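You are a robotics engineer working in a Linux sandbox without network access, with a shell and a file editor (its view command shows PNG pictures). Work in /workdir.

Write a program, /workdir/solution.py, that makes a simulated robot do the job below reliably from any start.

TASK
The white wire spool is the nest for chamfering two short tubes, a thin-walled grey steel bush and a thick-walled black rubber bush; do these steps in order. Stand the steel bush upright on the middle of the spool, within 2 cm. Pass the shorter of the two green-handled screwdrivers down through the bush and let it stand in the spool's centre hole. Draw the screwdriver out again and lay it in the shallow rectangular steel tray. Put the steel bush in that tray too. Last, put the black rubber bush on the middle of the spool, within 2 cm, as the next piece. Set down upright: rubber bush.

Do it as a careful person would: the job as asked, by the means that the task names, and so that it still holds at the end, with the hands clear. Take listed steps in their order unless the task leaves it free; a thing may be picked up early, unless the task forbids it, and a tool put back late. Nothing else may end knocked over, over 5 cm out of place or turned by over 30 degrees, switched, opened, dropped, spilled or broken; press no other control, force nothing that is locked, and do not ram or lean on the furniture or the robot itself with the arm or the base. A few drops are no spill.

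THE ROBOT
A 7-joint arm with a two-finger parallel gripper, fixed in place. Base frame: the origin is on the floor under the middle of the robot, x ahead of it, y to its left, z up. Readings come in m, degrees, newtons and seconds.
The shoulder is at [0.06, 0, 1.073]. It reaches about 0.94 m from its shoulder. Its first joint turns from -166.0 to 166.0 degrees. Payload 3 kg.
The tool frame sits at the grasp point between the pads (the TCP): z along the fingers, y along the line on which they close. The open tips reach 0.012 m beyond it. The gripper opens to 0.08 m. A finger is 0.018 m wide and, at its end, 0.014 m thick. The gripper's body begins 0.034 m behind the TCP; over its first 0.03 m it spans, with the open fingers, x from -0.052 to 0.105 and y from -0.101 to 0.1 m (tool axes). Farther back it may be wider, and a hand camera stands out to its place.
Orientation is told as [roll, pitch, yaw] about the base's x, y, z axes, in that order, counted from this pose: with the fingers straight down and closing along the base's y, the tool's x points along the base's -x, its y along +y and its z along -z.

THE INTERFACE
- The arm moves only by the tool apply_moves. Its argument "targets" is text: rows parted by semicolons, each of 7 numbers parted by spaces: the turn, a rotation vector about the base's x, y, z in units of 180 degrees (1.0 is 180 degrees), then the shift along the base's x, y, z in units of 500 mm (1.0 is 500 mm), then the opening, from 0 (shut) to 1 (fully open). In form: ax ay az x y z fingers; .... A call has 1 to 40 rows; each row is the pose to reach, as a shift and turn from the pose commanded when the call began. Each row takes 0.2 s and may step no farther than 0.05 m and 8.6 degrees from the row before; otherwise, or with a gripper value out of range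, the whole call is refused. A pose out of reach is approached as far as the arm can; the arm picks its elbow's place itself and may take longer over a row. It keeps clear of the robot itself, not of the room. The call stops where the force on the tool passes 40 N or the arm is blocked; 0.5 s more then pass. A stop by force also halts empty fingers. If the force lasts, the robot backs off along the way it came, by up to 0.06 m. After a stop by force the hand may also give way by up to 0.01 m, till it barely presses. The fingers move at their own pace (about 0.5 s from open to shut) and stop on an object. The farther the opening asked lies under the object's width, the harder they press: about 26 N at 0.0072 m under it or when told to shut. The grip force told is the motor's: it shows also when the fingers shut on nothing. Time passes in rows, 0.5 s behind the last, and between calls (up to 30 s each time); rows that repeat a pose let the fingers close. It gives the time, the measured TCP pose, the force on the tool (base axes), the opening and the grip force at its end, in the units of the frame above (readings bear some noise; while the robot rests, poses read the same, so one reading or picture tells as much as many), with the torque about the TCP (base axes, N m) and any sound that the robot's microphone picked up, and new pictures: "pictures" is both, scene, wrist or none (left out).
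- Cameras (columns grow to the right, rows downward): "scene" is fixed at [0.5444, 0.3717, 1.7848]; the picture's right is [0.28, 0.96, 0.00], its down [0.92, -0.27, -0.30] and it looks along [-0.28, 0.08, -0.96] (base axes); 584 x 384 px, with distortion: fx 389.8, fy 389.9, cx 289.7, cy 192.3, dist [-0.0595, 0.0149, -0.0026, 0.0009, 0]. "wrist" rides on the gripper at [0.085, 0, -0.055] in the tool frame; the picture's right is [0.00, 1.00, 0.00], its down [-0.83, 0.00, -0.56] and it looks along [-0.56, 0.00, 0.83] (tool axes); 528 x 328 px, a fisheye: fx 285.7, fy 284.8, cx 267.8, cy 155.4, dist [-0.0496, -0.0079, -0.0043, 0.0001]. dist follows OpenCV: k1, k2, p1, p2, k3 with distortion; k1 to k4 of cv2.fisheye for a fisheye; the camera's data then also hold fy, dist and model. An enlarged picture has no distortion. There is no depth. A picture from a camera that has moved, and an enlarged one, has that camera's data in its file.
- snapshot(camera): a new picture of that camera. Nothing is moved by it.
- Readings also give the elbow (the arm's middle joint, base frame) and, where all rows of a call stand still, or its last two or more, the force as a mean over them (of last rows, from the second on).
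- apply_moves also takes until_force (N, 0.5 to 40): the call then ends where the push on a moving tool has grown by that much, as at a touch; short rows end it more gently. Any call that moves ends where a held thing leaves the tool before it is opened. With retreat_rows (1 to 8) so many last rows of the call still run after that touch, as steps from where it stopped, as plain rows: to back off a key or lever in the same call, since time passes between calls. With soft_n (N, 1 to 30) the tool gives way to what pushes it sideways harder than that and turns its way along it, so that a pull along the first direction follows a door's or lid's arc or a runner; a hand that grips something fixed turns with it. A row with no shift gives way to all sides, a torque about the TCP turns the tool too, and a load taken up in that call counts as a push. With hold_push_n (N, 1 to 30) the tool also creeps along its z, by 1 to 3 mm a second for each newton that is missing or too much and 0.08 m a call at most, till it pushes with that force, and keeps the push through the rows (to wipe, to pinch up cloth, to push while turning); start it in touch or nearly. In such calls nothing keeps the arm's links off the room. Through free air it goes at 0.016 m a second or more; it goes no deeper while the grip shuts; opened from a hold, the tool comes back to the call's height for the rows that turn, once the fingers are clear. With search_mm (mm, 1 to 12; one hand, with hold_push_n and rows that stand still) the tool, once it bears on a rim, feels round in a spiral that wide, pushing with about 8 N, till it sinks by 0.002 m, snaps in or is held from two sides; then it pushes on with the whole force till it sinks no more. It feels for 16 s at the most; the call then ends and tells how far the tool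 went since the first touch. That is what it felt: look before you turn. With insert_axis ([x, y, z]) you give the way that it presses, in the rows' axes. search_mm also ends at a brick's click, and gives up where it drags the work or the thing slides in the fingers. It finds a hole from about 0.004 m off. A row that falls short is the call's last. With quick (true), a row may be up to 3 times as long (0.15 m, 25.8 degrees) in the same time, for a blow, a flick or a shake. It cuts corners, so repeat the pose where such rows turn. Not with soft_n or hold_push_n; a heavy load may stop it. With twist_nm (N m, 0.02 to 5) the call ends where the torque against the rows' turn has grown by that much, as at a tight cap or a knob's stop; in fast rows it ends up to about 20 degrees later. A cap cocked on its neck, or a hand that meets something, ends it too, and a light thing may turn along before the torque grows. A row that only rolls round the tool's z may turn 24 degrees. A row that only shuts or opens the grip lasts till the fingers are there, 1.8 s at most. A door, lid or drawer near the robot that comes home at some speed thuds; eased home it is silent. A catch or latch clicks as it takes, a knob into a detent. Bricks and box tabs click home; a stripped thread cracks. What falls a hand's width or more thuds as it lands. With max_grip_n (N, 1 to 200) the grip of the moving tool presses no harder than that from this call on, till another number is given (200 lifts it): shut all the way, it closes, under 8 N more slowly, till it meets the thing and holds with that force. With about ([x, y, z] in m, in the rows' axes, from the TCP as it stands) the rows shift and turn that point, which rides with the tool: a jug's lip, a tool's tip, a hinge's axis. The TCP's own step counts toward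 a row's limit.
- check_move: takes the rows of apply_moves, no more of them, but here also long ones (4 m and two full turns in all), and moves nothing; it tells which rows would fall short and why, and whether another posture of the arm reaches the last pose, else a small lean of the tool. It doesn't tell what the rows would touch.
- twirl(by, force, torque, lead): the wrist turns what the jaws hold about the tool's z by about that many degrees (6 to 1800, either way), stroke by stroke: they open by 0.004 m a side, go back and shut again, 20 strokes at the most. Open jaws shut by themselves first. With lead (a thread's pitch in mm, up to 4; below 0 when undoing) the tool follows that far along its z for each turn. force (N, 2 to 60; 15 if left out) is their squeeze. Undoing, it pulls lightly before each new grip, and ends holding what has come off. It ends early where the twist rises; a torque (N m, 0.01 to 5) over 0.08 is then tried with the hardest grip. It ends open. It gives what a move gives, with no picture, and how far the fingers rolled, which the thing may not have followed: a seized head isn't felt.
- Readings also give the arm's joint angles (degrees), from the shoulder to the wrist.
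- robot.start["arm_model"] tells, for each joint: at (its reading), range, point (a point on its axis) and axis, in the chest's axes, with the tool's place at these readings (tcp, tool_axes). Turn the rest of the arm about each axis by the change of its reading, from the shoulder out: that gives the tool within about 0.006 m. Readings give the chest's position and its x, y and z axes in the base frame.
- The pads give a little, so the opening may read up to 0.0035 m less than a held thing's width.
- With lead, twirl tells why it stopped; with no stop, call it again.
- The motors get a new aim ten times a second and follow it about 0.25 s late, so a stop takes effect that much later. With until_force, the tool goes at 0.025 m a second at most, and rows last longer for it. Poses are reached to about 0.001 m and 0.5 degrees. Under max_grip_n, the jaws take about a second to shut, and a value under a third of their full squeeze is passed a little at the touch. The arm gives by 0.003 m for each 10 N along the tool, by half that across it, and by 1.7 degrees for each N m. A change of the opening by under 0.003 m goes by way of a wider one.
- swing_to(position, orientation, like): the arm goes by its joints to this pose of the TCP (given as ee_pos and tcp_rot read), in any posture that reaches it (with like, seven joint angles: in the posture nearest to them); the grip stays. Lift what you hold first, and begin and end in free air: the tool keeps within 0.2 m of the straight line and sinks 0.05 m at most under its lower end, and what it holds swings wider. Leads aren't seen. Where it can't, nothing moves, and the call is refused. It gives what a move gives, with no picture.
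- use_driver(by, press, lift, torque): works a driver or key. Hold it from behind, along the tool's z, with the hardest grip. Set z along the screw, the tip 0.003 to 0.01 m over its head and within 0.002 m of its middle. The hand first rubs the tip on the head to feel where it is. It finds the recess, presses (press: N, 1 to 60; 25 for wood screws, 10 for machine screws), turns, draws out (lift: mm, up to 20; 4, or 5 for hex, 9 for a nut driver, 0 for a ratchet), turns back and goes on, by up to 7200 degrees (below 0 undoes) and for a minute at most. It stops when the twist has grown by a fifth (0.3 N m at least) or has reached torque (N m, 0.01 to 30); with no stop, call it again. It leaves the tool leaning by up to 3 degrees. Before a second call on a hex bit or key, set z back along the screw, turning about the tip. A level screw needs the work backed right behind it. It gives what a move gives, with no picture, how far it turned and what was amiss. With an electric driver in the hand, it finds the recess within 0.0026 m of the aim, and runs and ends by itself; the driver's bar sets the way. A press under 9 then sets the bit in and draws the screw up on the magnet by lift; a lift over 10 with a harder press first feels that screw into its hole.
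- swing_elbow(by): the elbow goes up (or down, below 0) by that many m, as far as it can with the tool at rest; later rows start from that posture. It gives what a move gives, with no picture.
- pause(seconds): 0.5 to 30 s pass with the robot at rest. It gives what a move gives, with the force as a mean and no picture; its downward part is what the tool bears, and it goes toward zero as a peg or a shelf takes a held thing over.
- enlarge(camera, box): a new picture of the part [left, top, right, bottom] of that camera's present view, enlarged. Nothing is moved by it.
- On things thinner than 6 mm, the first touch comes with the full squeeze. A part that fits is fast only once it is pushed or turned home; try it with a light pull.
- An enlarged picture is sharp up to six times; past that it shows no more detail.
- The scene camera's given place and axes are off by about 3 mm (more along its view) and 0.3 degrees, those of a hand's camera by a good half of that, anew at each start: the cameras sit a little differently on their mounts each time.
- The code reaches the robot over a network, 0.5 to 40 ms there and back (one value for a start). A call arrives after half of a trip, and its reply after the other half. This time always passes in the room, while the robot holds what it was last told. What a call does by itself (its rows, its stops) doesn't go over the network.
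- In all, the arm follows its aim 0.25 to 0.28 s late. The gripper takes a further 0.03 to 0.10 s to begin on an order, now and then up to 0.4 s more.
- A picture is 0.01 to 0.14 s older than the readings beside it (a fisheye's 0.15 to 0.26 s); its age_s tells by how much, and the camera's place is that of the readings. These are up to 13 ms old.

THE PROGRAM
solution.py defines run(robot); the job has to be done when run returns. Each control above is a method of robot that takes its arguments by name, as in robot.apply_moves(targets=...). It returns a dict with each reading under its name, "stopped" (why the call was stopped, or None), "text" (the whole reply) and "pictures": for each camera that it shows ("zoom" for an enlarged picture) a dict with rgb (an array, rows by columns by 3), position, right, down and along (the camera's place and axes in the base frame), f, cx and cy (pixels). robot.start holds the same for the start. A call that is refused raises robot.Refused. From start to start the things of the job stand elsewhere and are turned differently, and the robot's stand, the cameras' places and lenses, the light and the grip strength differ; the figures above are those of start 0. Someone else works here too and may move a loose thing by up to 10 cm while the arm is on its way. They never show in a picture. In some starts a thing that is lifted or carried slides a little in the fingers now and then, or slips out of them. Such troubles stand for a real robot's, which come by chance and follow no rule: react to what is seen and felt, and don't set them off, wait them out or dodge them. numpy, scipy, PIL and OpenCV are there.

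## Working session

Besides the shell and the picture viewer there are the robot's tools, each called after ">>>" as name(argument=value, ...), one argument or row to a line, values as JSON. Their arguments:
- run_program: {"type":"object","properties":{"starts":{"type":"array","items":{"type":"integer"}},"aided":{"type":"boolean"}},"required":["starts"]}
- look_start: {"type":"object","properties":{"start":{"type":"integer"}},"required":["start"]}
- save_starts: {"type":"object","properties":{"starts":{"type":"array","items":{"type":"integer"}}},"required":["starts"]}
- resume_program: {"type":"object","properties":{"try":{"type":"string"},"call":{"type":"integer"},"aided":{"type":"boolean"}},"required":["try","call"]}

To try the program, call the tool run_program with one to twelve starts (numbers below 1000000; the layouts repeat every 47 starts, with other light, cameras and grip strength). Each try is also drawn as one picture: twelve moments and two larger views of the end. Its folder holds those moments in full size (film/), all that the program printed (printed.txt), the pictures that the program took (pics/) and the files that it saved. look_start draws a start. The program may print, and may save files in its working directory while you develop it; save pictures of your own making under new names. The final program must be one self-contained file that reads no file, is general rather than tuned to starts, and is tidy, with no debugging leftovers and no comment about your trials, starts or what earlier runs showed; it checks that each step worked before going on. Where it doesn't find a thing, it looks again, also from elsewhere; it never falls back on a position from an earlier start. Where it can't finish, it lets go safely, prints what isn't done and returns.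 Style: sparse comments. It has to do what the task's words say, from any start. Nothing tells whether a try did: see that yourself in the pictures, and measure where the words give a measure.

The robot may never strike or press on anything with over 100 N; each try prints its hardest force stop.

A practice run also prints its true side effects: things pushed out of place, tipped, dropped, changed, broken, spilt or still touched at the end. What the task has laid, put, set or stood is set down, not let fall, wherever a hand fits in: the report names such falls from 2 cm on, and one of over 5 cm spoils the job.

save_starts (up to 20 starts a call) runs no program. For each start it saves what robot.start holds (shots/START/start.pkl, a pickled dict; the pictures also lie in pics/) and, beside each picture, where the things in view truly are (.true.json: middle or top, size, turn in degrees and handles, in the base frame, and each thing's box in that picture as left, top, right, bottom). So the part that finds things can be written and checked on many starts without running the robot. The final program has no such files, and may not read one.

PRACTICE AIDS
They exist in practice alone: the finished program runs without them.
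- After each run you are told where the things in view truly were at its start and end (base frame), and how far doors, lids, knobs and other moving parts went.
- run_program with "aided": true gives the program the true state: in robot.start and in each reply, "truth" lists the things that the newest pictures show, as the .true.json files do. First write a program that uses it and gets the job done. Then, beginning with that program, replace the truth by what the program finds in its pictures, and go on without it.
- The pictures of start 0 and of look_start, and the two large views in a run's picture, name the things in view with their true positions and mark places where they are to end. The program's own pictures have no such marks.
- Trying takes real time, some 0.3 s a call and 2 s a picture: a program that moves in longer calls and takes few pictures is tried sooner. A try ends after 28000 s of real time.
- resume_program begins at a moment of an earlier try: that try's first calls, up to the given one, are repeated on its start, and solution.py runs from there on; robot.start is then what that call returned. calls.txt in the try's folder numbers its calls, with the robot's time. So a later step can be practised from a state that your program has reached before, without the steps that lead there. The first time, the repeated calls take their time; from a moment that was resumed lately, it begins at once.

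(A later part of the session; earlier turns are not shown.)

```bash
cd /workdir && ls && wc -l src/*.py && cat src/a_head.py src/b_arm.py
```

```text
base.py
build.sh
dev.py
hv.py
kin.py
lg.sh
lib.py
logv.py
mont.py
pics
runs
sh.py
shots
solution.py
src
start0
summ.py
summ.txt
t1.py
t10.py
t11.py
t2.py
t3.py
t4.py
t5.py
t6.py
t7.py
t8.py
t9.py
tr.py
  137 src/a_head.py
  164 src/b_arm.py
  170 src/c2_driver.py
  193 src/c3_map.py
  351 src/c_vision.py
  536 src/d_job.py
   68 src/t_log.py
   59 src/t_truth.py
 1678 total
"""Nest a steel bush on the spool, pass a screwdriver through it, clear both into the tray, nest the rubber bush."""
from collections import namedtuple
from contextlib import suppress

import cv2
import numpy as np
from scipy import ndimage, optimize
from scipy.spatial.transform import Rotation

BENCH = 0.76
SPOOL_TOP, SPOOL_RADIUS, HOLE_RADIUS = BENCH + 0.055, 0.0545, 0.010
TRAY_FLOOR, TRAY_RIM, TRAY_HALF = BENCH + 0.004, BENCH + 0.025, np.array([0.110, 0.075])

Tube = namedtuple('Tube', 'outer inner height')
BUSHES = {'steel': Tube(0.0158, 0.0136, 0.020), 'rubber': Tube(0.0148, 0.004, 0.026)}

# Along the screwdriver, from the middle of its grip toward its tip.
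BUTT, COLLAR, TIP, GRIP_RADIUS = -0.023, 0.045, 0.100, 0.010

NAMES = {'spool': 'spool', 'tray': 'tray', 'steel': 'steel bush', 'rubber': 'rubber bush', 'driver': 'short screwdriver'}
HELD_WIDTH = {'steel': (0.026, 0.035), 'rubber': (0.021, 0.032), 'driver': (0.014, 0.024)}
OPEN_WIDTH = {'steel': 0.052, 'rubber': 0.050, 'driver': 0.042}
FULL_WIDTH = 0.08

CAMERA_PLACE = np.array([0.085, 0.0, -0.055])
CAMERA_ALONG, CAMERA_DOWN = np.array([-0.562, 0.0, 0.827]), np.array([-0.827, 0.0, -0.562])
REACH = 0.98

UP = np.array([0.0, 0.0, 1.0])
HAND_DOWN = np.diag([-1.0, 1.0, -1.0])

Thing = namedtuple('Thing', 'centre axis')
Pose = namedtuple('Pose', 'p R')
Step = namedtuple('Step', 'name placings target words')


class Setback(Exception):
    """A step did not go as planned; the job looks again and goes on from what it sees."""


class Slip(Setback):
    def __init__(self, name):
        super().__init__(f'the {NAMES[name]} slipped out of the fingers')
        self.name = name


class Lost(Exception):
    """A thing of the job is nowhere to be seen."""


def unit(v):
    return v / (np.linalg.norm(v, axis=-1, keepdims=True) + 1e-12)


def heading(degrees):
    a = np.radians(degrees)
    return np.stack([np.cos(a), np.sin(a), np.zeros_like(a)], -1)


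def bearing(v):
    return np.degrees(np.arctan2(v[..., 1], v[..., 0]))


def level_distance(a, b):
    return np.linalg.norm(a[..., :2] - b[..., :2], axis=-1)


def at_height(p, z):
    return np.array([p[0], p[1], z])


def upright(thing):
    return abs(thing.axis[2]) > 0.9


def hand_axes(azimuth, tilt):
    """Tool axes with the camera toward `azimuth`, and the fingers leaning that way by `tilt`."""
    ahead, t = heading(azimuth), np.radians(tilt)
    x, z = ahead * np.cos(t) + UP * np.sin(t), ahead * np.sin(t) - UP * np.cos(t)
    return np.column_stack([x, np.cross(z, x), z])


def to_tool(pose, thing):
    return Thing(pose.R.T @ (thing.centre - pose.p), pose.R.T @ thing.axis)


def to_room(pose, thing):
    return Thing(pose.p + pose.R @ thing.centre, pose.R @ thing.axis)


def raised(pose, by):
    return Pose(pose.p + by * UP, pose.R)


def tray_distance(tray, points):
    """Signed level distance from the tray's rim, below zero inside."""
    offset = points - tray.centre
    q = np.abs(np.stack([offset @ tray.axis, offset @ np.cross(UP, tray.axis)], -1)) - TRAY_HALF
    return np.linalg.norm(np.maximum(q, 0), axis=-1) + np.minimum(q.max(-1), 0)


def floor_under(things, point):
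    if 'spool' in things and level_distance(point, things['spool'].centre) < SPOOL_RADIUS:
        return SPOOL_TOP
    return TRAY_FLOOR if 'tray' in things and tray_distance(things['tray'], point) < 0 else BENCH


def box_points(xs, ys, zs, spacing):
    ranges = [np.linspace(a, b, max(2, int(abs(b - a) / spacing) + 2)) for a, b in (xs, ys, zs)]
    return np.stack(np.meshgrid(*ranges), -1).reshape(-1, 3)


def finger_points(width):
    parts = []
    for side in (1, -1):
        y = side * (width / 2 + np.array([0, 0.014, 0.027]))
        parts += [box_points((-0.009, 0.009), y[:2], (-0.012, 0.012), 0.01),
                  box_points((-0.011, 0.011), y[1:], (-0.034, -0.022), 0.012)]
    return np.vstack(parts)


HAND_POINTS = np.vstack([
    box_points((-0.019, 0.019), (-0.103, 0.103), (-0.034, -0.036), 0.02),
    box_points((-0.031, 0.031), (-0.103, 0.103), (-0.08, -0.12), 0.04),
    box_points((-0.054, -0.03), (-0.017, 0.017), (-0.047, -0.088), 0.025),
    box_points((0.074, 0.098), (-0.014, 0.014), (-0.051, -0.088), 0.025),
    box_points((0.104, 0.109), (-0.014, 0.014), (-0.065, -0.08), 0.03),
    box_points((-0.045, 0.045), (-0.09, 0.06), (-0.125, -0.17), 0.05)])


def body_spheres(name, thing):
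    """Centres and radii of spheres that together stand for a bush or the screwdriver."""
    if name == 'driver':
        along = np.linspace(BUTT + 0.006, TIP - 0.003, 15)
        return thing.centre + along[:, None] * thing.axis, np.where(along < COLLAR - 0.004, GRIP_RADIUS, 0.003)
    tube = BUSHES[name]
    return thing.centre[None], np.array([np.hypot(tube.outer, tube.height / 2)])


class Kinematics:
    def __init__(self, start):
        model, chest = start['arm_model'], np.array(start['chest position'])
        self.zero = np.radians(model['at'])
        self.low, self.high = np.radians(model['range']).T
        self.points, self.axes = np.array(model['point']) + chest, unit(np.array(model['axis']))
        self.tcp, self.tool = np.array(model['tcp']) + chest, np.array(model['tool_axes']).T
        self.shoulder = self.points[1]
        self.skews = np.array([np.cross(np.eye(3), axis) for axis in self.axes])

    def forward(self, q):
        """Tool places, tool axes, joint points and joint axes for a batch of postures."""
        n = len(q)
        R, shift = np.tile(np.eye(3), (n, 1, 1)), np.zeros((n, 3))
        points, axes = np.empty((n, 7, 3)), np.empty((n, 7, 3))
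        for j, skew in enumerate(self.skews):
            points[:, j], axes[:, j] = R @ self.points[j] + shift, R @ self.axes[j]
            angle = (q[:, j] - self.zero[j])[:, None, None]
            R = R @ (np.eye(3) + np.sin(angle) * skew + (1 - np.cos(angle)) * (skew @ skew))
            shift = points[:, j] - R @ self.points[j]
        return R @ self.tcp + shift, R @ self.tool, points, axes

    def solve(self, poses, steps=50):
        """Elbow-up postures for the poses, and how awkward each is (infinite when out of reach)."""
        p, R = np.array([pose.p for pose in poses]), np.array([pose.R for pose in poses])
        middle, half = (self.high + self.low) / 2, (self.high - self.low) / 2
        q = np.tile(np.radians([0.0, 20, 0, 110, 0, 50, 0]), (len(p), 1))
        q[:, 0] = np.radians(bearing(p - 0.2 * R[:, :, 2] - self.shoulder))
        roll = q[:, 0] + np.radians(90 - bearing(R[:, :, 1]))
        q[:, 6] = (roll - middle[6] + np.pi) % (2 * np.pi) - np.pi + middle[6]
        for step in range(steps):
            at, turn, points, axes = self.forward(q)
            error = np.c_[p - at, 0.3 * Rotation.from_matrix(R @ turn.transpose(0, 2, 1)).as_rotvec()]
            miss = np.linalg.norm(error, axis=1)
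            error *= np.minimum(1, 0.1 / (miss + 1e-9))[:, None]
            Jt = np.concatenate([np.cross(axes, at[:, None] - points), 0.3 * axes], 2)
            J = Jt.transpose(0, 2, 1)
            inward = -0.15 * ((q - middle) / half) ** 5 * (step < steps - 10)
            rest = np.linalg.solve(J @ Jt + 6e-4 * np.eye(6), error[..., None] - J @ inward[..., None])
            q = np.clip(q + inward + (Jt @ rest)[..., 0], self.low, self.high)
        room = np.degrees(np.minimum(q - self.low, self.high - q))
        room[:, 3] = np.minimum(room[:, 3], np.degrees(q[:, 3]) - 26)
        cost = np.sum(np.maximum(0, 1 - room / 30) ** 2, 1) * 3 + 0.3 * np.abs(q[:, 2]) + 0.2 * np.abs(q[:, 4])
        return q, np.where((miss < 0.001) & (room.min(1) > 2), cost, np.inf)


def between(a, b, step=0.04, turn=7.0):
    """Evenly spaced poses on the straight way from a to b, without a."""
    spin = Rotation.from_matrix(b.R @ a.R.T).as_rotvec()
    n = int(max(np.linalg.norm(b.p - a.p) / step, np.degrees(np.linalg.norm(spin)) / turn)) + 1
    return [Pose(a.p + (b.p - a.p) * k / n, Rotation.from_rotvec(spin * k / n).as_matrix() @ a.R)
            for k in range(1, n + 1)]


class Arm:
    def __init__(self, robot):
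        self.robot, self.kinematics = robot, Kinematics(robot.start)
        self.held, self.in_hand = None, None
        self.opening = FULL_WIDTH
        self.read(robot.start)
        self.aim = self.pose

    def read(self, reply):
        R = Rotation.from_euler('xyz', reply['tcp_rot'], degrees=True).as_matrix() @ HAND_DOWN
        self.pose = Pose(np.array(reply['ee_pos'], float), R)
        self.joints, self.width = np.radians(reply['joint angles']), reply['gripper_width']

    def rows(self, poses):
        rows, last = [], np.zeros(3)
        for p, R in poses:
            turn = Rotation.from_matrix(R @ self.aim.R.T).as_rotvec()
            last = min(turn, turn - 2 * np.pi * unit(turn), key=lambda option: np.linalg.norm(option - last))
            rows.append([*last / np.pi, *(p - self.aim.p) / 0.5, self.opening / FULL_WIDTH])
        return ';'.join(' '.join(f'{value:.5f}' for value in row) for row in rows)

    def can_follow(self, poses):
        stride = len(poses) // 36 + 1
        try:
            reply = self.robot.check_move(targets=self.rows(poses[:-1:stride] + poses[-1:]))
        except self.robot.Refused:
            return False
        return 'fall short' not in reply['text']

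    def follow(self, poses, **options):
        """Go through the poses; False where something stopped the arm."""
        for first in range(0, len(poses), 24):
            part = poses[first:first + 24]
            reply = self.robot.apply_moves(targets=self.rows(part), **options)
            self.read(reply)
            self.aim = self.pose if reply['stopped'] else part[-1]
            self.check_hold()
            if reply['stopped']:
                return False
        return True

    def check_hold(self):
        if self.held and self.width < HELD_WIDTH[self.held][0] - 0.006:
            name, self.held = self.held, None
            raise Slip(name)

    def go(self, poses):
        if not self.follow(poses + poses[-1:]):
            raise Setback('the arm was stopped on its way')

    def move(self, pose, step=0.03):
        self.go(between(self.aim, pose, step))

    def settle(self, pose):
        """Move to the pose and take out what the arm falls short of it."""
        self.move(pose, 0.015)
        for _ in range(3):
            if np.linalg.norm(self.pose.p - pose.p) < 0.0008:
                break
            self.aim = Pose(self.pose.p, self.aim.R)
            self.move(pose, 0.002)

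    def lower(self, z, slow_from, force=3.0):
        """Go straight down to the height z, more slowly near the end; True where a touch ended it."""
        near, end = (Pose(at_height(self.aim.p, min(height, self.aim.p[2])), self.aim.R) for height in (slow_from, z))
        return not (self.follow(between(self.aim, near, 0.005), until_force=force)
                    and self.follow(between(near, end, 0.002), until_force=force))

    def rise(self, by, step=0.012):
        self.move(raised(self.aim, by), step)

    def swing(self, pose, joints):
        angles = Rotation.from_matrix(pose.R @ HAND_DOWN).as_euler('xyz', degrees=True)
        try:
            reply = self.robot.swing_to(position=pose.p.tolist(), orientation=angles.tolist(),
                                        like=np.degrees(joints).tolist())
        except self.robot.Refused:
            return False
        self.read(reply)
        self.aim = self.pose
        self.check_hold()
        return not reply['stopped']

    def open(self, width):
        self.held = None
        for self.opening in np.linspace(self.width, width, 3)[1:].clip(0, FULL_WIDTH):
            self.follow([self.aim] * 2)

    def grip(self, name, thing):
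        self.opening = 0.0
        self.follow([self.aim] * 4)
        low, high = HELD_WIDTH[name]
        if not low < self.width < high:
            self.open(OPEN_WIDTH[name])
            raise Setback(f'the fingers did not get the {NAMES[name]}')
        centre, axis = to_tool(self.pose, thing)
        self.held, self.in_hand = name, Thing(centre * [1, 0, 1], unit(axis * [1, 0, 1]))

    def wait(self, seconds):
        self.read(self.robot.pause(seconds=seconds))
        self.check_hold()

    def spheres(self, joints=None):
        """Centres and radii of spheres that cover the arm's links."""
        _, _, points, axes = self.kinematics.forward((self.joints if joints is None else joints)[None])
        chain = [self.kinematics.shoulder - 0.3 * UP, *points[0, [1, 3, 5, 6]], points[0, 6] + 0.05 * axes[0, 6]]
        centres = np.vstack([np.linspace(a, b, 8) for a, b in zip(chain, chain[1:])])
        return centres, np.repeat([0.11, 0.12, 0.125, 0.08, 0.06], 8)
```

```bash
cd /workdir && cat src/c_vision.py
```

```text
def sample(image, uv):
    """Bilinear values of the image at the pixels uv; zero outside it."""
    flat = uv.reshape(-1, 2).astype(np.float32)
    padded = np.pad(flat, ((0, -len(flat) % 1024), (0, 0))).reshape(-1, 1024, 2)
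    values = cv2.remap(image, padded, None, cv2.INTER_LINEAR)
    return values.reshape(-1, *image.shape[2:])[:len(flat)].reshape(uv.shape[:-1] + image.shape[2:])


def disc(radius):
    size = 2 * int(round(radius)) + 1
    return cv2.getStructuringElement(cv2.MORPH_ELLIPSE, (size, size))


def edge_field(image, sigma):
    """Edge direction as a doubled angle, of length near one on the crest of a clear edge."""
    smooth = cv2.GaussianBlur(image, (0, 0), sigma)
    gx, gy = (cv2.Sobel(smooth, cv2.CV_32F, *order) / 8 for order in ((1, 0), (0, 1)))
    xx, yy, xy = (gx * gx).mean(2), (gy * gy).mean(2), (gx * gy).mean(2)
    size = 2 * int(sigma + 0.8) + 1
    norm = cv2.dilate(xx + yy, np.ones((size, size), np.uint8)) + (0.045 / (sigma + 0.7)) ** 2
    return np.dstack([(xx - yy) / norm, 2 * xy / norm]).astype(np.float32)


class View:
    """One picture, with its camera's model and the part of it that the robot does not cover."""

    def __init__(self, camera, picture):
        self.camera = camera
        self.rgb = picture['rgb'].astype(np.float32)
        self.eye = np.array(picture['position'], float)
        self.axes = Rotation.from_matrix(np.column_stack([picture['right'], picture['down'], picture['along']])).as_matrix()
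        self.focal = np.array([picture['f'], picture.get('fy', picture['f'])])
        self.middle = np.array([picture['cx'], picture['cy']])
        self.dist, self.fisheye = picture.get('dist'), picture.get('model') == 'fisheye'
        self.log = np.log(self.rgb + 12)
        self.shade = cv2.GaussianBlur(self.log.mean(2), (0, 0), 0.7)
        self.clear = np.zeros(self.shade.shape, np.float32)
        self.clear[1:-1, 1:-1] = 1
        if self.fisheye:
            rows, columns = np.indices(self.shade.shape)
            self.clear[np.hypot(columns - self.middle[0], rows - self.middle[1]) > 0.96 * self.focal[0]] = 0
        self.fields = {}

    def bend(self, xy):
        if self.dist is None:
            return xy
        d, r2 = self.dist, np.sum(xy * xy, -1, keepdims=True)
        if self.fisheye:
            angle = np.arctan(np.sqrt(r2))
            a2 = angle * angle
            return xy * angle * (1 + a2 * (d[0] + a2 * (d[1] + a2 * (d[2] + a2 * d[3])))) / np.sqrt(r2 + 1e-18)
        r2 = np.minimum(r2, 2.0)
        skew = np.array([d[3], d[2]])
        return xy * (1 + r2 * (d[0] + r2 * (d[1] + r2 * d[4])) + 2 * (xy @ skew)[..., None]) + r2 * skew

    def project(self, points):
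        local = (points - self.eye) @ self.axes
        return self.bend(local[..., :2] / np.maximum(local[..., 2:], 1e-4)) * self.focal + self.middle

    def rays(self, uv):
        goal = (uv - self.middle) / self.focal
        xy = goal.copy()
        for _ in range(25):
            xy += goal - self.bend(xy)
        return unit(np.concatenate([xy, np.ones_like(xy[..., :1])], -1)) @ self.axes.T

    def on_level(self, uv, z):
        rays = self.rays(uv)
        return self.eye + rays * (z - self.eye[2]) / np.minimum(rays[..., 2:], -1e-3)

    def pixel_size(self, point):
        return np.linalg.norm(point - self.eye) / self.focal[0]

    def frames(self, uv, margin):
        return np.all((uv > margin) & (uv < np.array(self.shade.shape[::-1]) - 1 - margin), -1)

    def sees(self, points):
        return sample(self.clear, self.project(points)) > 0.99

    def cover(self, points):
        """Mark the convex body spanned by the points as blocking the view."""
        ahead = points[(points - self.eye) @ self.axes[:, 2] > 0.01]
        if len(ahead) > 2:
            corners = self.project(ahead).clip(-3000, 3000).round().astype(np.int32)
            cv2.fillConvexPoly(self.clear, cv2.convexHull(corners), 0)

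    def cover_spheres(self, centres, radii):
        for centre, radius in zip(centres, radii):
            self.cover(centre + radius * BALL)

    def edges(self, sigma):
        sigma = max(0.7, round(sigma * 2) / 2)
        if sigma not in self.fields:
            self.fields[sigma] = edge_field(self.log, sigma)
        return self.fields[sigma]

    def match(self, points, steps, sigma):
        """For short segments (points, steps): how well an edge runs along each, its length, and whether it shows."""
        uv = self.project(points)
        along = (self.project(points + 0.1 * steps) - uv) * 10
        length = np.linalg.norm(along, axis=-1) + 1e-9
        x, y = along[..., 0] / length, along[..., 1] / length
        field = sample(self.edges(sigma), uv)
        return field[..., 0] * (y * y - x * x) - field[..., 1] * 2 * x * y, length, sample(self.clear, uv)

    def fit(self, points, steps, sigma):
        """How well edges run along a whole outline, and the share of it in view."""
        match, length, clear = self.match(points, steps, sigma)
        share = length * clear / length.sum(-1, keepdims=True)
        return (match * share).sum(-1) / np.maximum(share.sum(-1), 0.6), share.sum(-1)

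    def tone(self, points, quantile=0.5):
        """Log brightness at the visible ones of the points."""
        values = sample(self.shade, self.project(points))[self.sees(points)]
        return np.quantile(values, quantile) if len(values) else np.nan


BALL = unit(box_points((-1, 1), (-1, 1), (-1, 1), 0.9))


class TopView:
    """A square of one level, as a view shows it, resampled on a grid."""

    def __init__(self, view, centre, half, cell):
        ticks = np.arange(-half, half, cell)
        self.cell = cell
        self.points = centre + np.stack([*np.meshgrid(ticks, ticks), np.zeros((len(ticks),) * 2)], -1)
        uv = view.project(self.points)
        coarse = 0.4 * cell / view.pixel_size(centre)
        self.log = sample(cv2.GaussianBlur(view.log, (0, 0), coarse) if coarse > 0.6 else view.log, uv)
        self.clear = ndimage.binary_erosion(sample(view.clear, uv) > 0.99, iterations=2)
        self.field = edge_field(self.log, 1.0) * self.clear[..., None]

    def response(self, offsets, steps):
        """At each cell, how well edges run along an outline that is laid there."""
        cells = np.round(offsets[:, :2] / self.cell).astype(int)
        reach = np.abs(cells).max()
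        kernel = np.zeros((2 * reach + 1, 2 * reach + 1, 2), np.float32)
        x, y = unit(steps)[:, :2].T
        np.add.at(kernel, (cells[:, 1] + reach, cells[:, 0] + reach), np.c_[y * y - x * x, -2 * x * y] / len(x))
        return sum(cv2.filter2D(self.field[..., k], -1, kernel[..., k], borderType=cv2.BORDER_CONSTANT) for k in (0, 1))

    def blur(self, image, size):
        weight = self.clear.astype(np.float32)
        total, share = (cv2.GaussianBlur(a, (0, 0), size / self.cell) for a in (image * weight, weight))
        return total / (share + 1e-3)

    def peaks(self, score, count, apart):
        top = (score == ndimage.maximum_filter(score, int(apart / self.cell) | 1)) & (score > 0)
        rows, columns = np.nonzero(top)
        order = np.argsort(-score[top])[:count]
        return rows[order], columns[order]


def circle(radius, count=48):
    """Points on a level circle about the origin, and the steps between them."""
    angles = np.arange(count) * 360 / count
    return radius * heading(angles), radius * 2 * np.pi / count * heading(angles + 90)


def climb(score, start, steps, rounds):
    """Pattern search: `score` rates a batch of parameter rows."""
    moves = np.stack(np.meshgrid(*[[0, -1, 1]] * len(start)), -1).reshape(-1, len(start)) * np.array(steps)
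    best = np.array(start, float)
    for k in range(rounds):
        for _ in range(6):
            i = np.argmax(score(best + moves / 2 ** k))
            best += moves[i] / 2 ** k
            if i == 0:
                break
    return best


def spool_fit(view, centres, sigma):
    (rim, rim_steps), (hole, hole_steps) = circle(SPOOL_RADIUS, 64), circle(HOLE_RADIUS, 16)
    outer, seen = view.fit(centres[:, None] + rim, rim_steps, sigma)
    return outer + 0.15 * view.fit(centres[:, None] + hole, hole_steps, sigma)[0], seen


def spool_score(view, centre):
    """Edges at the rim, an even bright face, and something dark at its middle."""
    edges, seen = spool_fit(view, centre[None], 1.0)
    face = centre + np.vstack([circle(radius)[0] for radius in (0.04, 0.047)])
    middle = centre + np.vstack([circle(radius, 16)[0] for radius in (0.003, 0.007, 0.012)])
    uneven = view.tone(face, 0.8) - view.tone(face, 0.3)
    dark = np.nan_to_num(view.tone(face) - view.tone(middle, 0.15), nan=0.4)
    return np.nan_to_num(edges[0] + min(dark, 0.6) - 0.6 - max(0, uneven - 0.25)) if seen[0] > 0.4 else 0.0


def find_spool(view, centre, half):
    top = TopView(view, at_height(centre, SPOOL_TOP), half + SPOOL_RADIUS + 0.02, 0.003)
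    found = []
    for point in top.points[top.peaks(top.response(*circle(SPOOL_RADIUS, 120)), 6, 0.03)]:
        for step, rounds in ((0.002, 2), (0.0007, 3)):
            sigma = step / view.pixel_size(point)
            xy = climb(lambda x: spool_fit(view, np.c_[x, [SPOOL_TOP] * len(x)], sigma)[0], point[:2], [step] * 2, rounds)
            point = at_height(xy, SPOOL_TOP)
        found.append((spool_score(view, point), Thing(point, UP)))
    return sorted(found, key=lambda item: -item[0])


def tray_outline(angles, inset=0.0):
    long, short = TRAY_HALF - inset
    along, across = np.linspace(0.018 - long, long - 0.018, 40), np.linspace(0.018 - short, short - 0.018, 26)
    points = np.vstack([np.c_[along, np.full(40, side * short)] for side in (1, -1)]
                       + [np.c_[np.full(26, side * long), across] for side in (1, -1)])
    steps = np.repeat([[-0.005, 0], [0.005, 0], [0, 0.005], [0, -0.005]], [40, 40, 26, 26], 0)
    frame = np.stack([heading(angles), heading(angles + 90)], -2)
    return points @ frame, steps @ frame


def tray_fit(view, x, gap, least_seen=0.6):
    """How much darker it is just inside the silhouette than just outside, for rows of (x, y, bearing)."""
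    (rim, steps), (base, _) = tray_outline(x[:, 2], 0.001), tray_outline(x[:, 2], 0.006)
    rim, base = (part + np.c_[x[:, :2], [z] * len(x)][:, None] for part, z in ((rim, TRAY_RIM), (base, BENCH + 0.002)))
    outward = unit(np.cross(steps, UP))
    sight = view.eye - base
    facing = np.sum(sight * outward, -1) > 0.22 * sight[..., 2]
    edge = np.where(facing[..., None], base, rim)
    outside, inside = (view.project(edge + side * gap * outward) for side in (1, -1))
    seen = np.minimum(sample(view.clear, outside), sample(view.clear, inside))
    contrast = np.tanh((sample(view.shade, outside) - sample(view.shade, inside)) / 0.5)
    return (contrast * seen).mean(1) / np.maximum(seen.mean(1), least_seen)


def find_tray(view, centre, half):
    top = TopView(view, at_height(centre, TRAY_RIM - 0.005), half + 0.15, 0.005)
    angles = np.arange(0.0, 180, 4)
    responses = np.array([top.response(*outline) for outline in zip(*tray_outline(angles, 0.002))])
    rows, columns = top.peaks(responses.max(0), 6, 0.02)
    found = []
    for point, angle in zip(top.points[rows, columns], angles[responses.argmax(0)[rows, columns]]):
        x = [*point[:2], angle]
        for gap in (0.009, 0.005, max(0.0025, 1.2 * view.pixel_size(point))):
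            x = climb(lambda batch: tray_fit(view, batch, gap), x, [gap / 2, gap / 2, 250 * gap], 2)
        edges = view.fit(tray_outline(x[2], 0.001)[0] + at_height(x, TRAY_RIM), tray_outline(x[2])[1], 1.0)[0]
        found.append((tray_fit(view, x[None], gap)[0] + 0.3 * edges, Thing(at_height(x, TRAY_RIM), heading(x[2]))))
    return sorted(found, key=lambda item: -item[0])


def find_bench_edge(view, shoulder):
    """The bench's near edge, as a point on it and the way inward: the longest step from dark to bright."""
    def steps(angles, distances):
        inward, along = heading(angles)[:, None, None], heading(angles + 90)[:, None, None]
        points = at_height(shoulder, BENCH) + distances[:, None, None] * inward + np.arange(-0.7, 0.7, 0.01)[:, None] * along
        uv = view.project(points)
        shade, seen = sample(view.shade, uv), sample(view.clear, uv)
        return (np.tanh((shade[:, 3:] - shade[:, :-3]) / 0.15) * seen[:, 3:] * seen[:, :-3]).sum(2)

    angles, distances = np.arange(-180.0, 180, 1.5), np.arange(0.12, 0.65, 0.005)
    for _ in range(2):
        score = steps(angles, distances)
        i, j = np.unravel_index(np.argmax(score), score.shape)
        angles, i = angles[i] + np.linspace(-1.5, 1.5, 13), 6
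    return Thing(at_height(shoulder, BENCH) + (distances[j] + 0.0075) * heading(angles[i]), heading(angles[i]))


def bush_outline(tube, centres, axes, eye):
    """For a batch of poses: segments of the silhouette, segments of the edges within it, and how open the bore shows."""
    sight = eye - centres
    ahead = np.sum(sight * axes, -1, keepdims=True)
    radial = sight - ahead * axes
    aside = np.linalg.norm(radial, axis=-1, keepdims=True) + 1e-9
    a, u = (axes * np.where(ahead < 0, -1, 1))[:, None], unit(radial)[:, None]
    w = np.cross(a, u)
    near, far = (centres[:, None] + a * side * tube.height / 2 for side in (1, -1))
    limb = np.arccos(np.minimum(1, tube.outer / aside))
    k = np.minimum(0.9, tube.height / (np.abs(ahead) + tube.height / 2))
    hidden = np.arccos(np.clip((tube.inner ** 2 * (2 - k) - aside ** 2 * k) / (2 * tube.inner * (1 - k) * aside), -1, 1))

    def arc(centre, radius, start, end, count):
        span = (end - start) / count + 0 * limb
        angle = (start + span * (np.arange(count) + 0.5))[..., None]
        return (centre + radius * (np.cos(angle) * u + np.sin(angle) * w),
                radius * span[..., None] * (np.cos(angle) * w - np.sin(angle) * u))

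    def side_line(angle):
        points = near + tube.outer * (np.cos(angle) * u + np.sin(angle) * w)
        points = points - a * tube.height * np.linspace(0.1, 0.9, 5)[:, None]
        return points, np.broadcast_to(a * tube.height / 5, points.shape)

    silhouette = [arc(near, tube.outer, limb, 2 * np.pi - limb, 20), arc(far, tube.outer, -limb, limb, 14),
                  side_line(limb[..., None]), side_line(-limb[..., None])]
    within = [arc(near, tube.inner, 0, 2 * np.pi, 24), arc(near, tube.outer, -limb, limb, 12),
              arc(far, tube.inner, hidden, 2 * np.pi - hidden, 10)]
    openness = np.clip(3 * (np.abs(ahead) - tube.height / 2) / np.hypot(ahead, aside) - 0.3, 0, 1)[:, 0]
    return *([np.concatenate(part, 1) for part in zip(*parts)] for parts in (silhouette, within)), openness


def bush_fit(view, name, centres, axes, sigma):
    silhouette, within, openness = bush_outline(BUSHES[name], centres, axes, view.eye)
    share = openness * (0.45 if name == 'steel' else 0.2)
    return (1 - share) * view.fit(*silhouette, sigma)[0] + share * view.fit(*within, sigma)[0] + 0.1 * (openness - 1)


def resting_bush(name, x, floor):
    """Centres and axes for rows of (x, y) standing, or of (x, y, bearing) lying."""
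    tube = BUSHES[name]
    if x.shape[1] == 2:
        return np.c_[x, [floor + tube.height / 2] * len(x)], np.tile(UP, (len(x), 1))
    return np.c_[x[:, :2], [floor + tube.outer] * len(x)], heading(x[:, 2])


def fit_bush(view, name, point, floor, lying):
    def score(x, blur):
        return bush_fit(view, name, *resting_bush(name, x, floor), blur / view.pixel_size(point))

    best = np.array([*point[:2], 80.0][:2 + lying])
    for reach, count, turns, blur in ((0.009, 7, np.arange(-80, 90, 20), 0.0018),
                                      (0.0036, 7 if lying else 13, np.arange(-12, 13, 6), 0.0006)):
        ticks = np.linspace(-reach, reach, count)
        grid = best + np.stack(np.meshgrid(*[ticks, ticks, turns][:len(best)]), -1).reshape(-1, len(best))
        best = grid[np.argmax(score(grid, blur))]
    best = climb(lambda x: score(x, 0.0004), best, [0.0004, 0.0004, 2][:len(best)], 2)
    centres, axes = resting_bush(name, best[None], floor)
    return Thing(centres[0], axes[0])


def bush_score(view, name, thing):
    """Edges where the model has them, an outline that is closed all round, and something dark in it."""
    sigma = 0.0005 / view.pixel_size(thing.centre)
    points, steps = (part[0] for part in bush_outline(BUSHES[name], thing.centre[None], thing.axis[None], view.eye)[0])
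    match, length, clear = view.match(points, steps, sigma)
    outward = unit(view.project(points) - view.project(thing.centre))
    weights = length * np.maximum(0, heading(np.arange(0, 360, 45))[:, :2] @ outward.T) ** 4
    sectors = np.sort((weights * clear) @ match / weights.sum(1))
    around, inside = (thing.centre + np.vstack([k * (points - thing.centre) for k in scales])
                      for scales in ((1.5, 1.9), (0.2, 0.45, 0.65, 0.85)))
    dark = np.nan_to_num(view.tone(around, 0.6) - view.tone(inside, 0.1))
    return (0.7 * bush_fit(view, name, thing.centre[None], thing.axis[None], sigma)[0] + 0.3 * sectors[:3].mean()
            - 0.3 * max(0, 0.7 - dark) - 0.03 * (not upright(thing)))


def best_bush(view, point, floor):
    """The bush, standing or lying, that best explains what shows at the point: score, name and pose."""
    fits = [(name, fit_bush(view, name, point, floor, lying)) for name in BUSHES for lying in (False, True)]
    return max(((bush_score(view, name, thing), name, thing) for name, thing in fits), key=lambda fit: fit[0])


def bush_spots(view, centre, half, floor, count, allowed):
    """Places on one level where something small stands out."""
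    top = TopView(view, at_height(centre, floor + 0.015), half + 0.04, 0.002)
    shade = top.log.mean(2)
    dark = np.clip(top.blur(shade, 0.025) - top.blur(shade, 0.007), -0.2, 0.4)
    strength = np.linalg.norm(top.field, axis=2)
    alone = top.blur(strength, 0.012) - top.blur(strength, 0.035)
    score = (top.response(*circle(0.015)) + dark + 1.5 * alone) * top.clear * allowed(top.points)
    cells = top.peaks(score * (level_distance(top.points, centre) < half), count, 0.025)
    return [(value, point, floor) for value, point in zip(score[cells], top.points[cells])]
```

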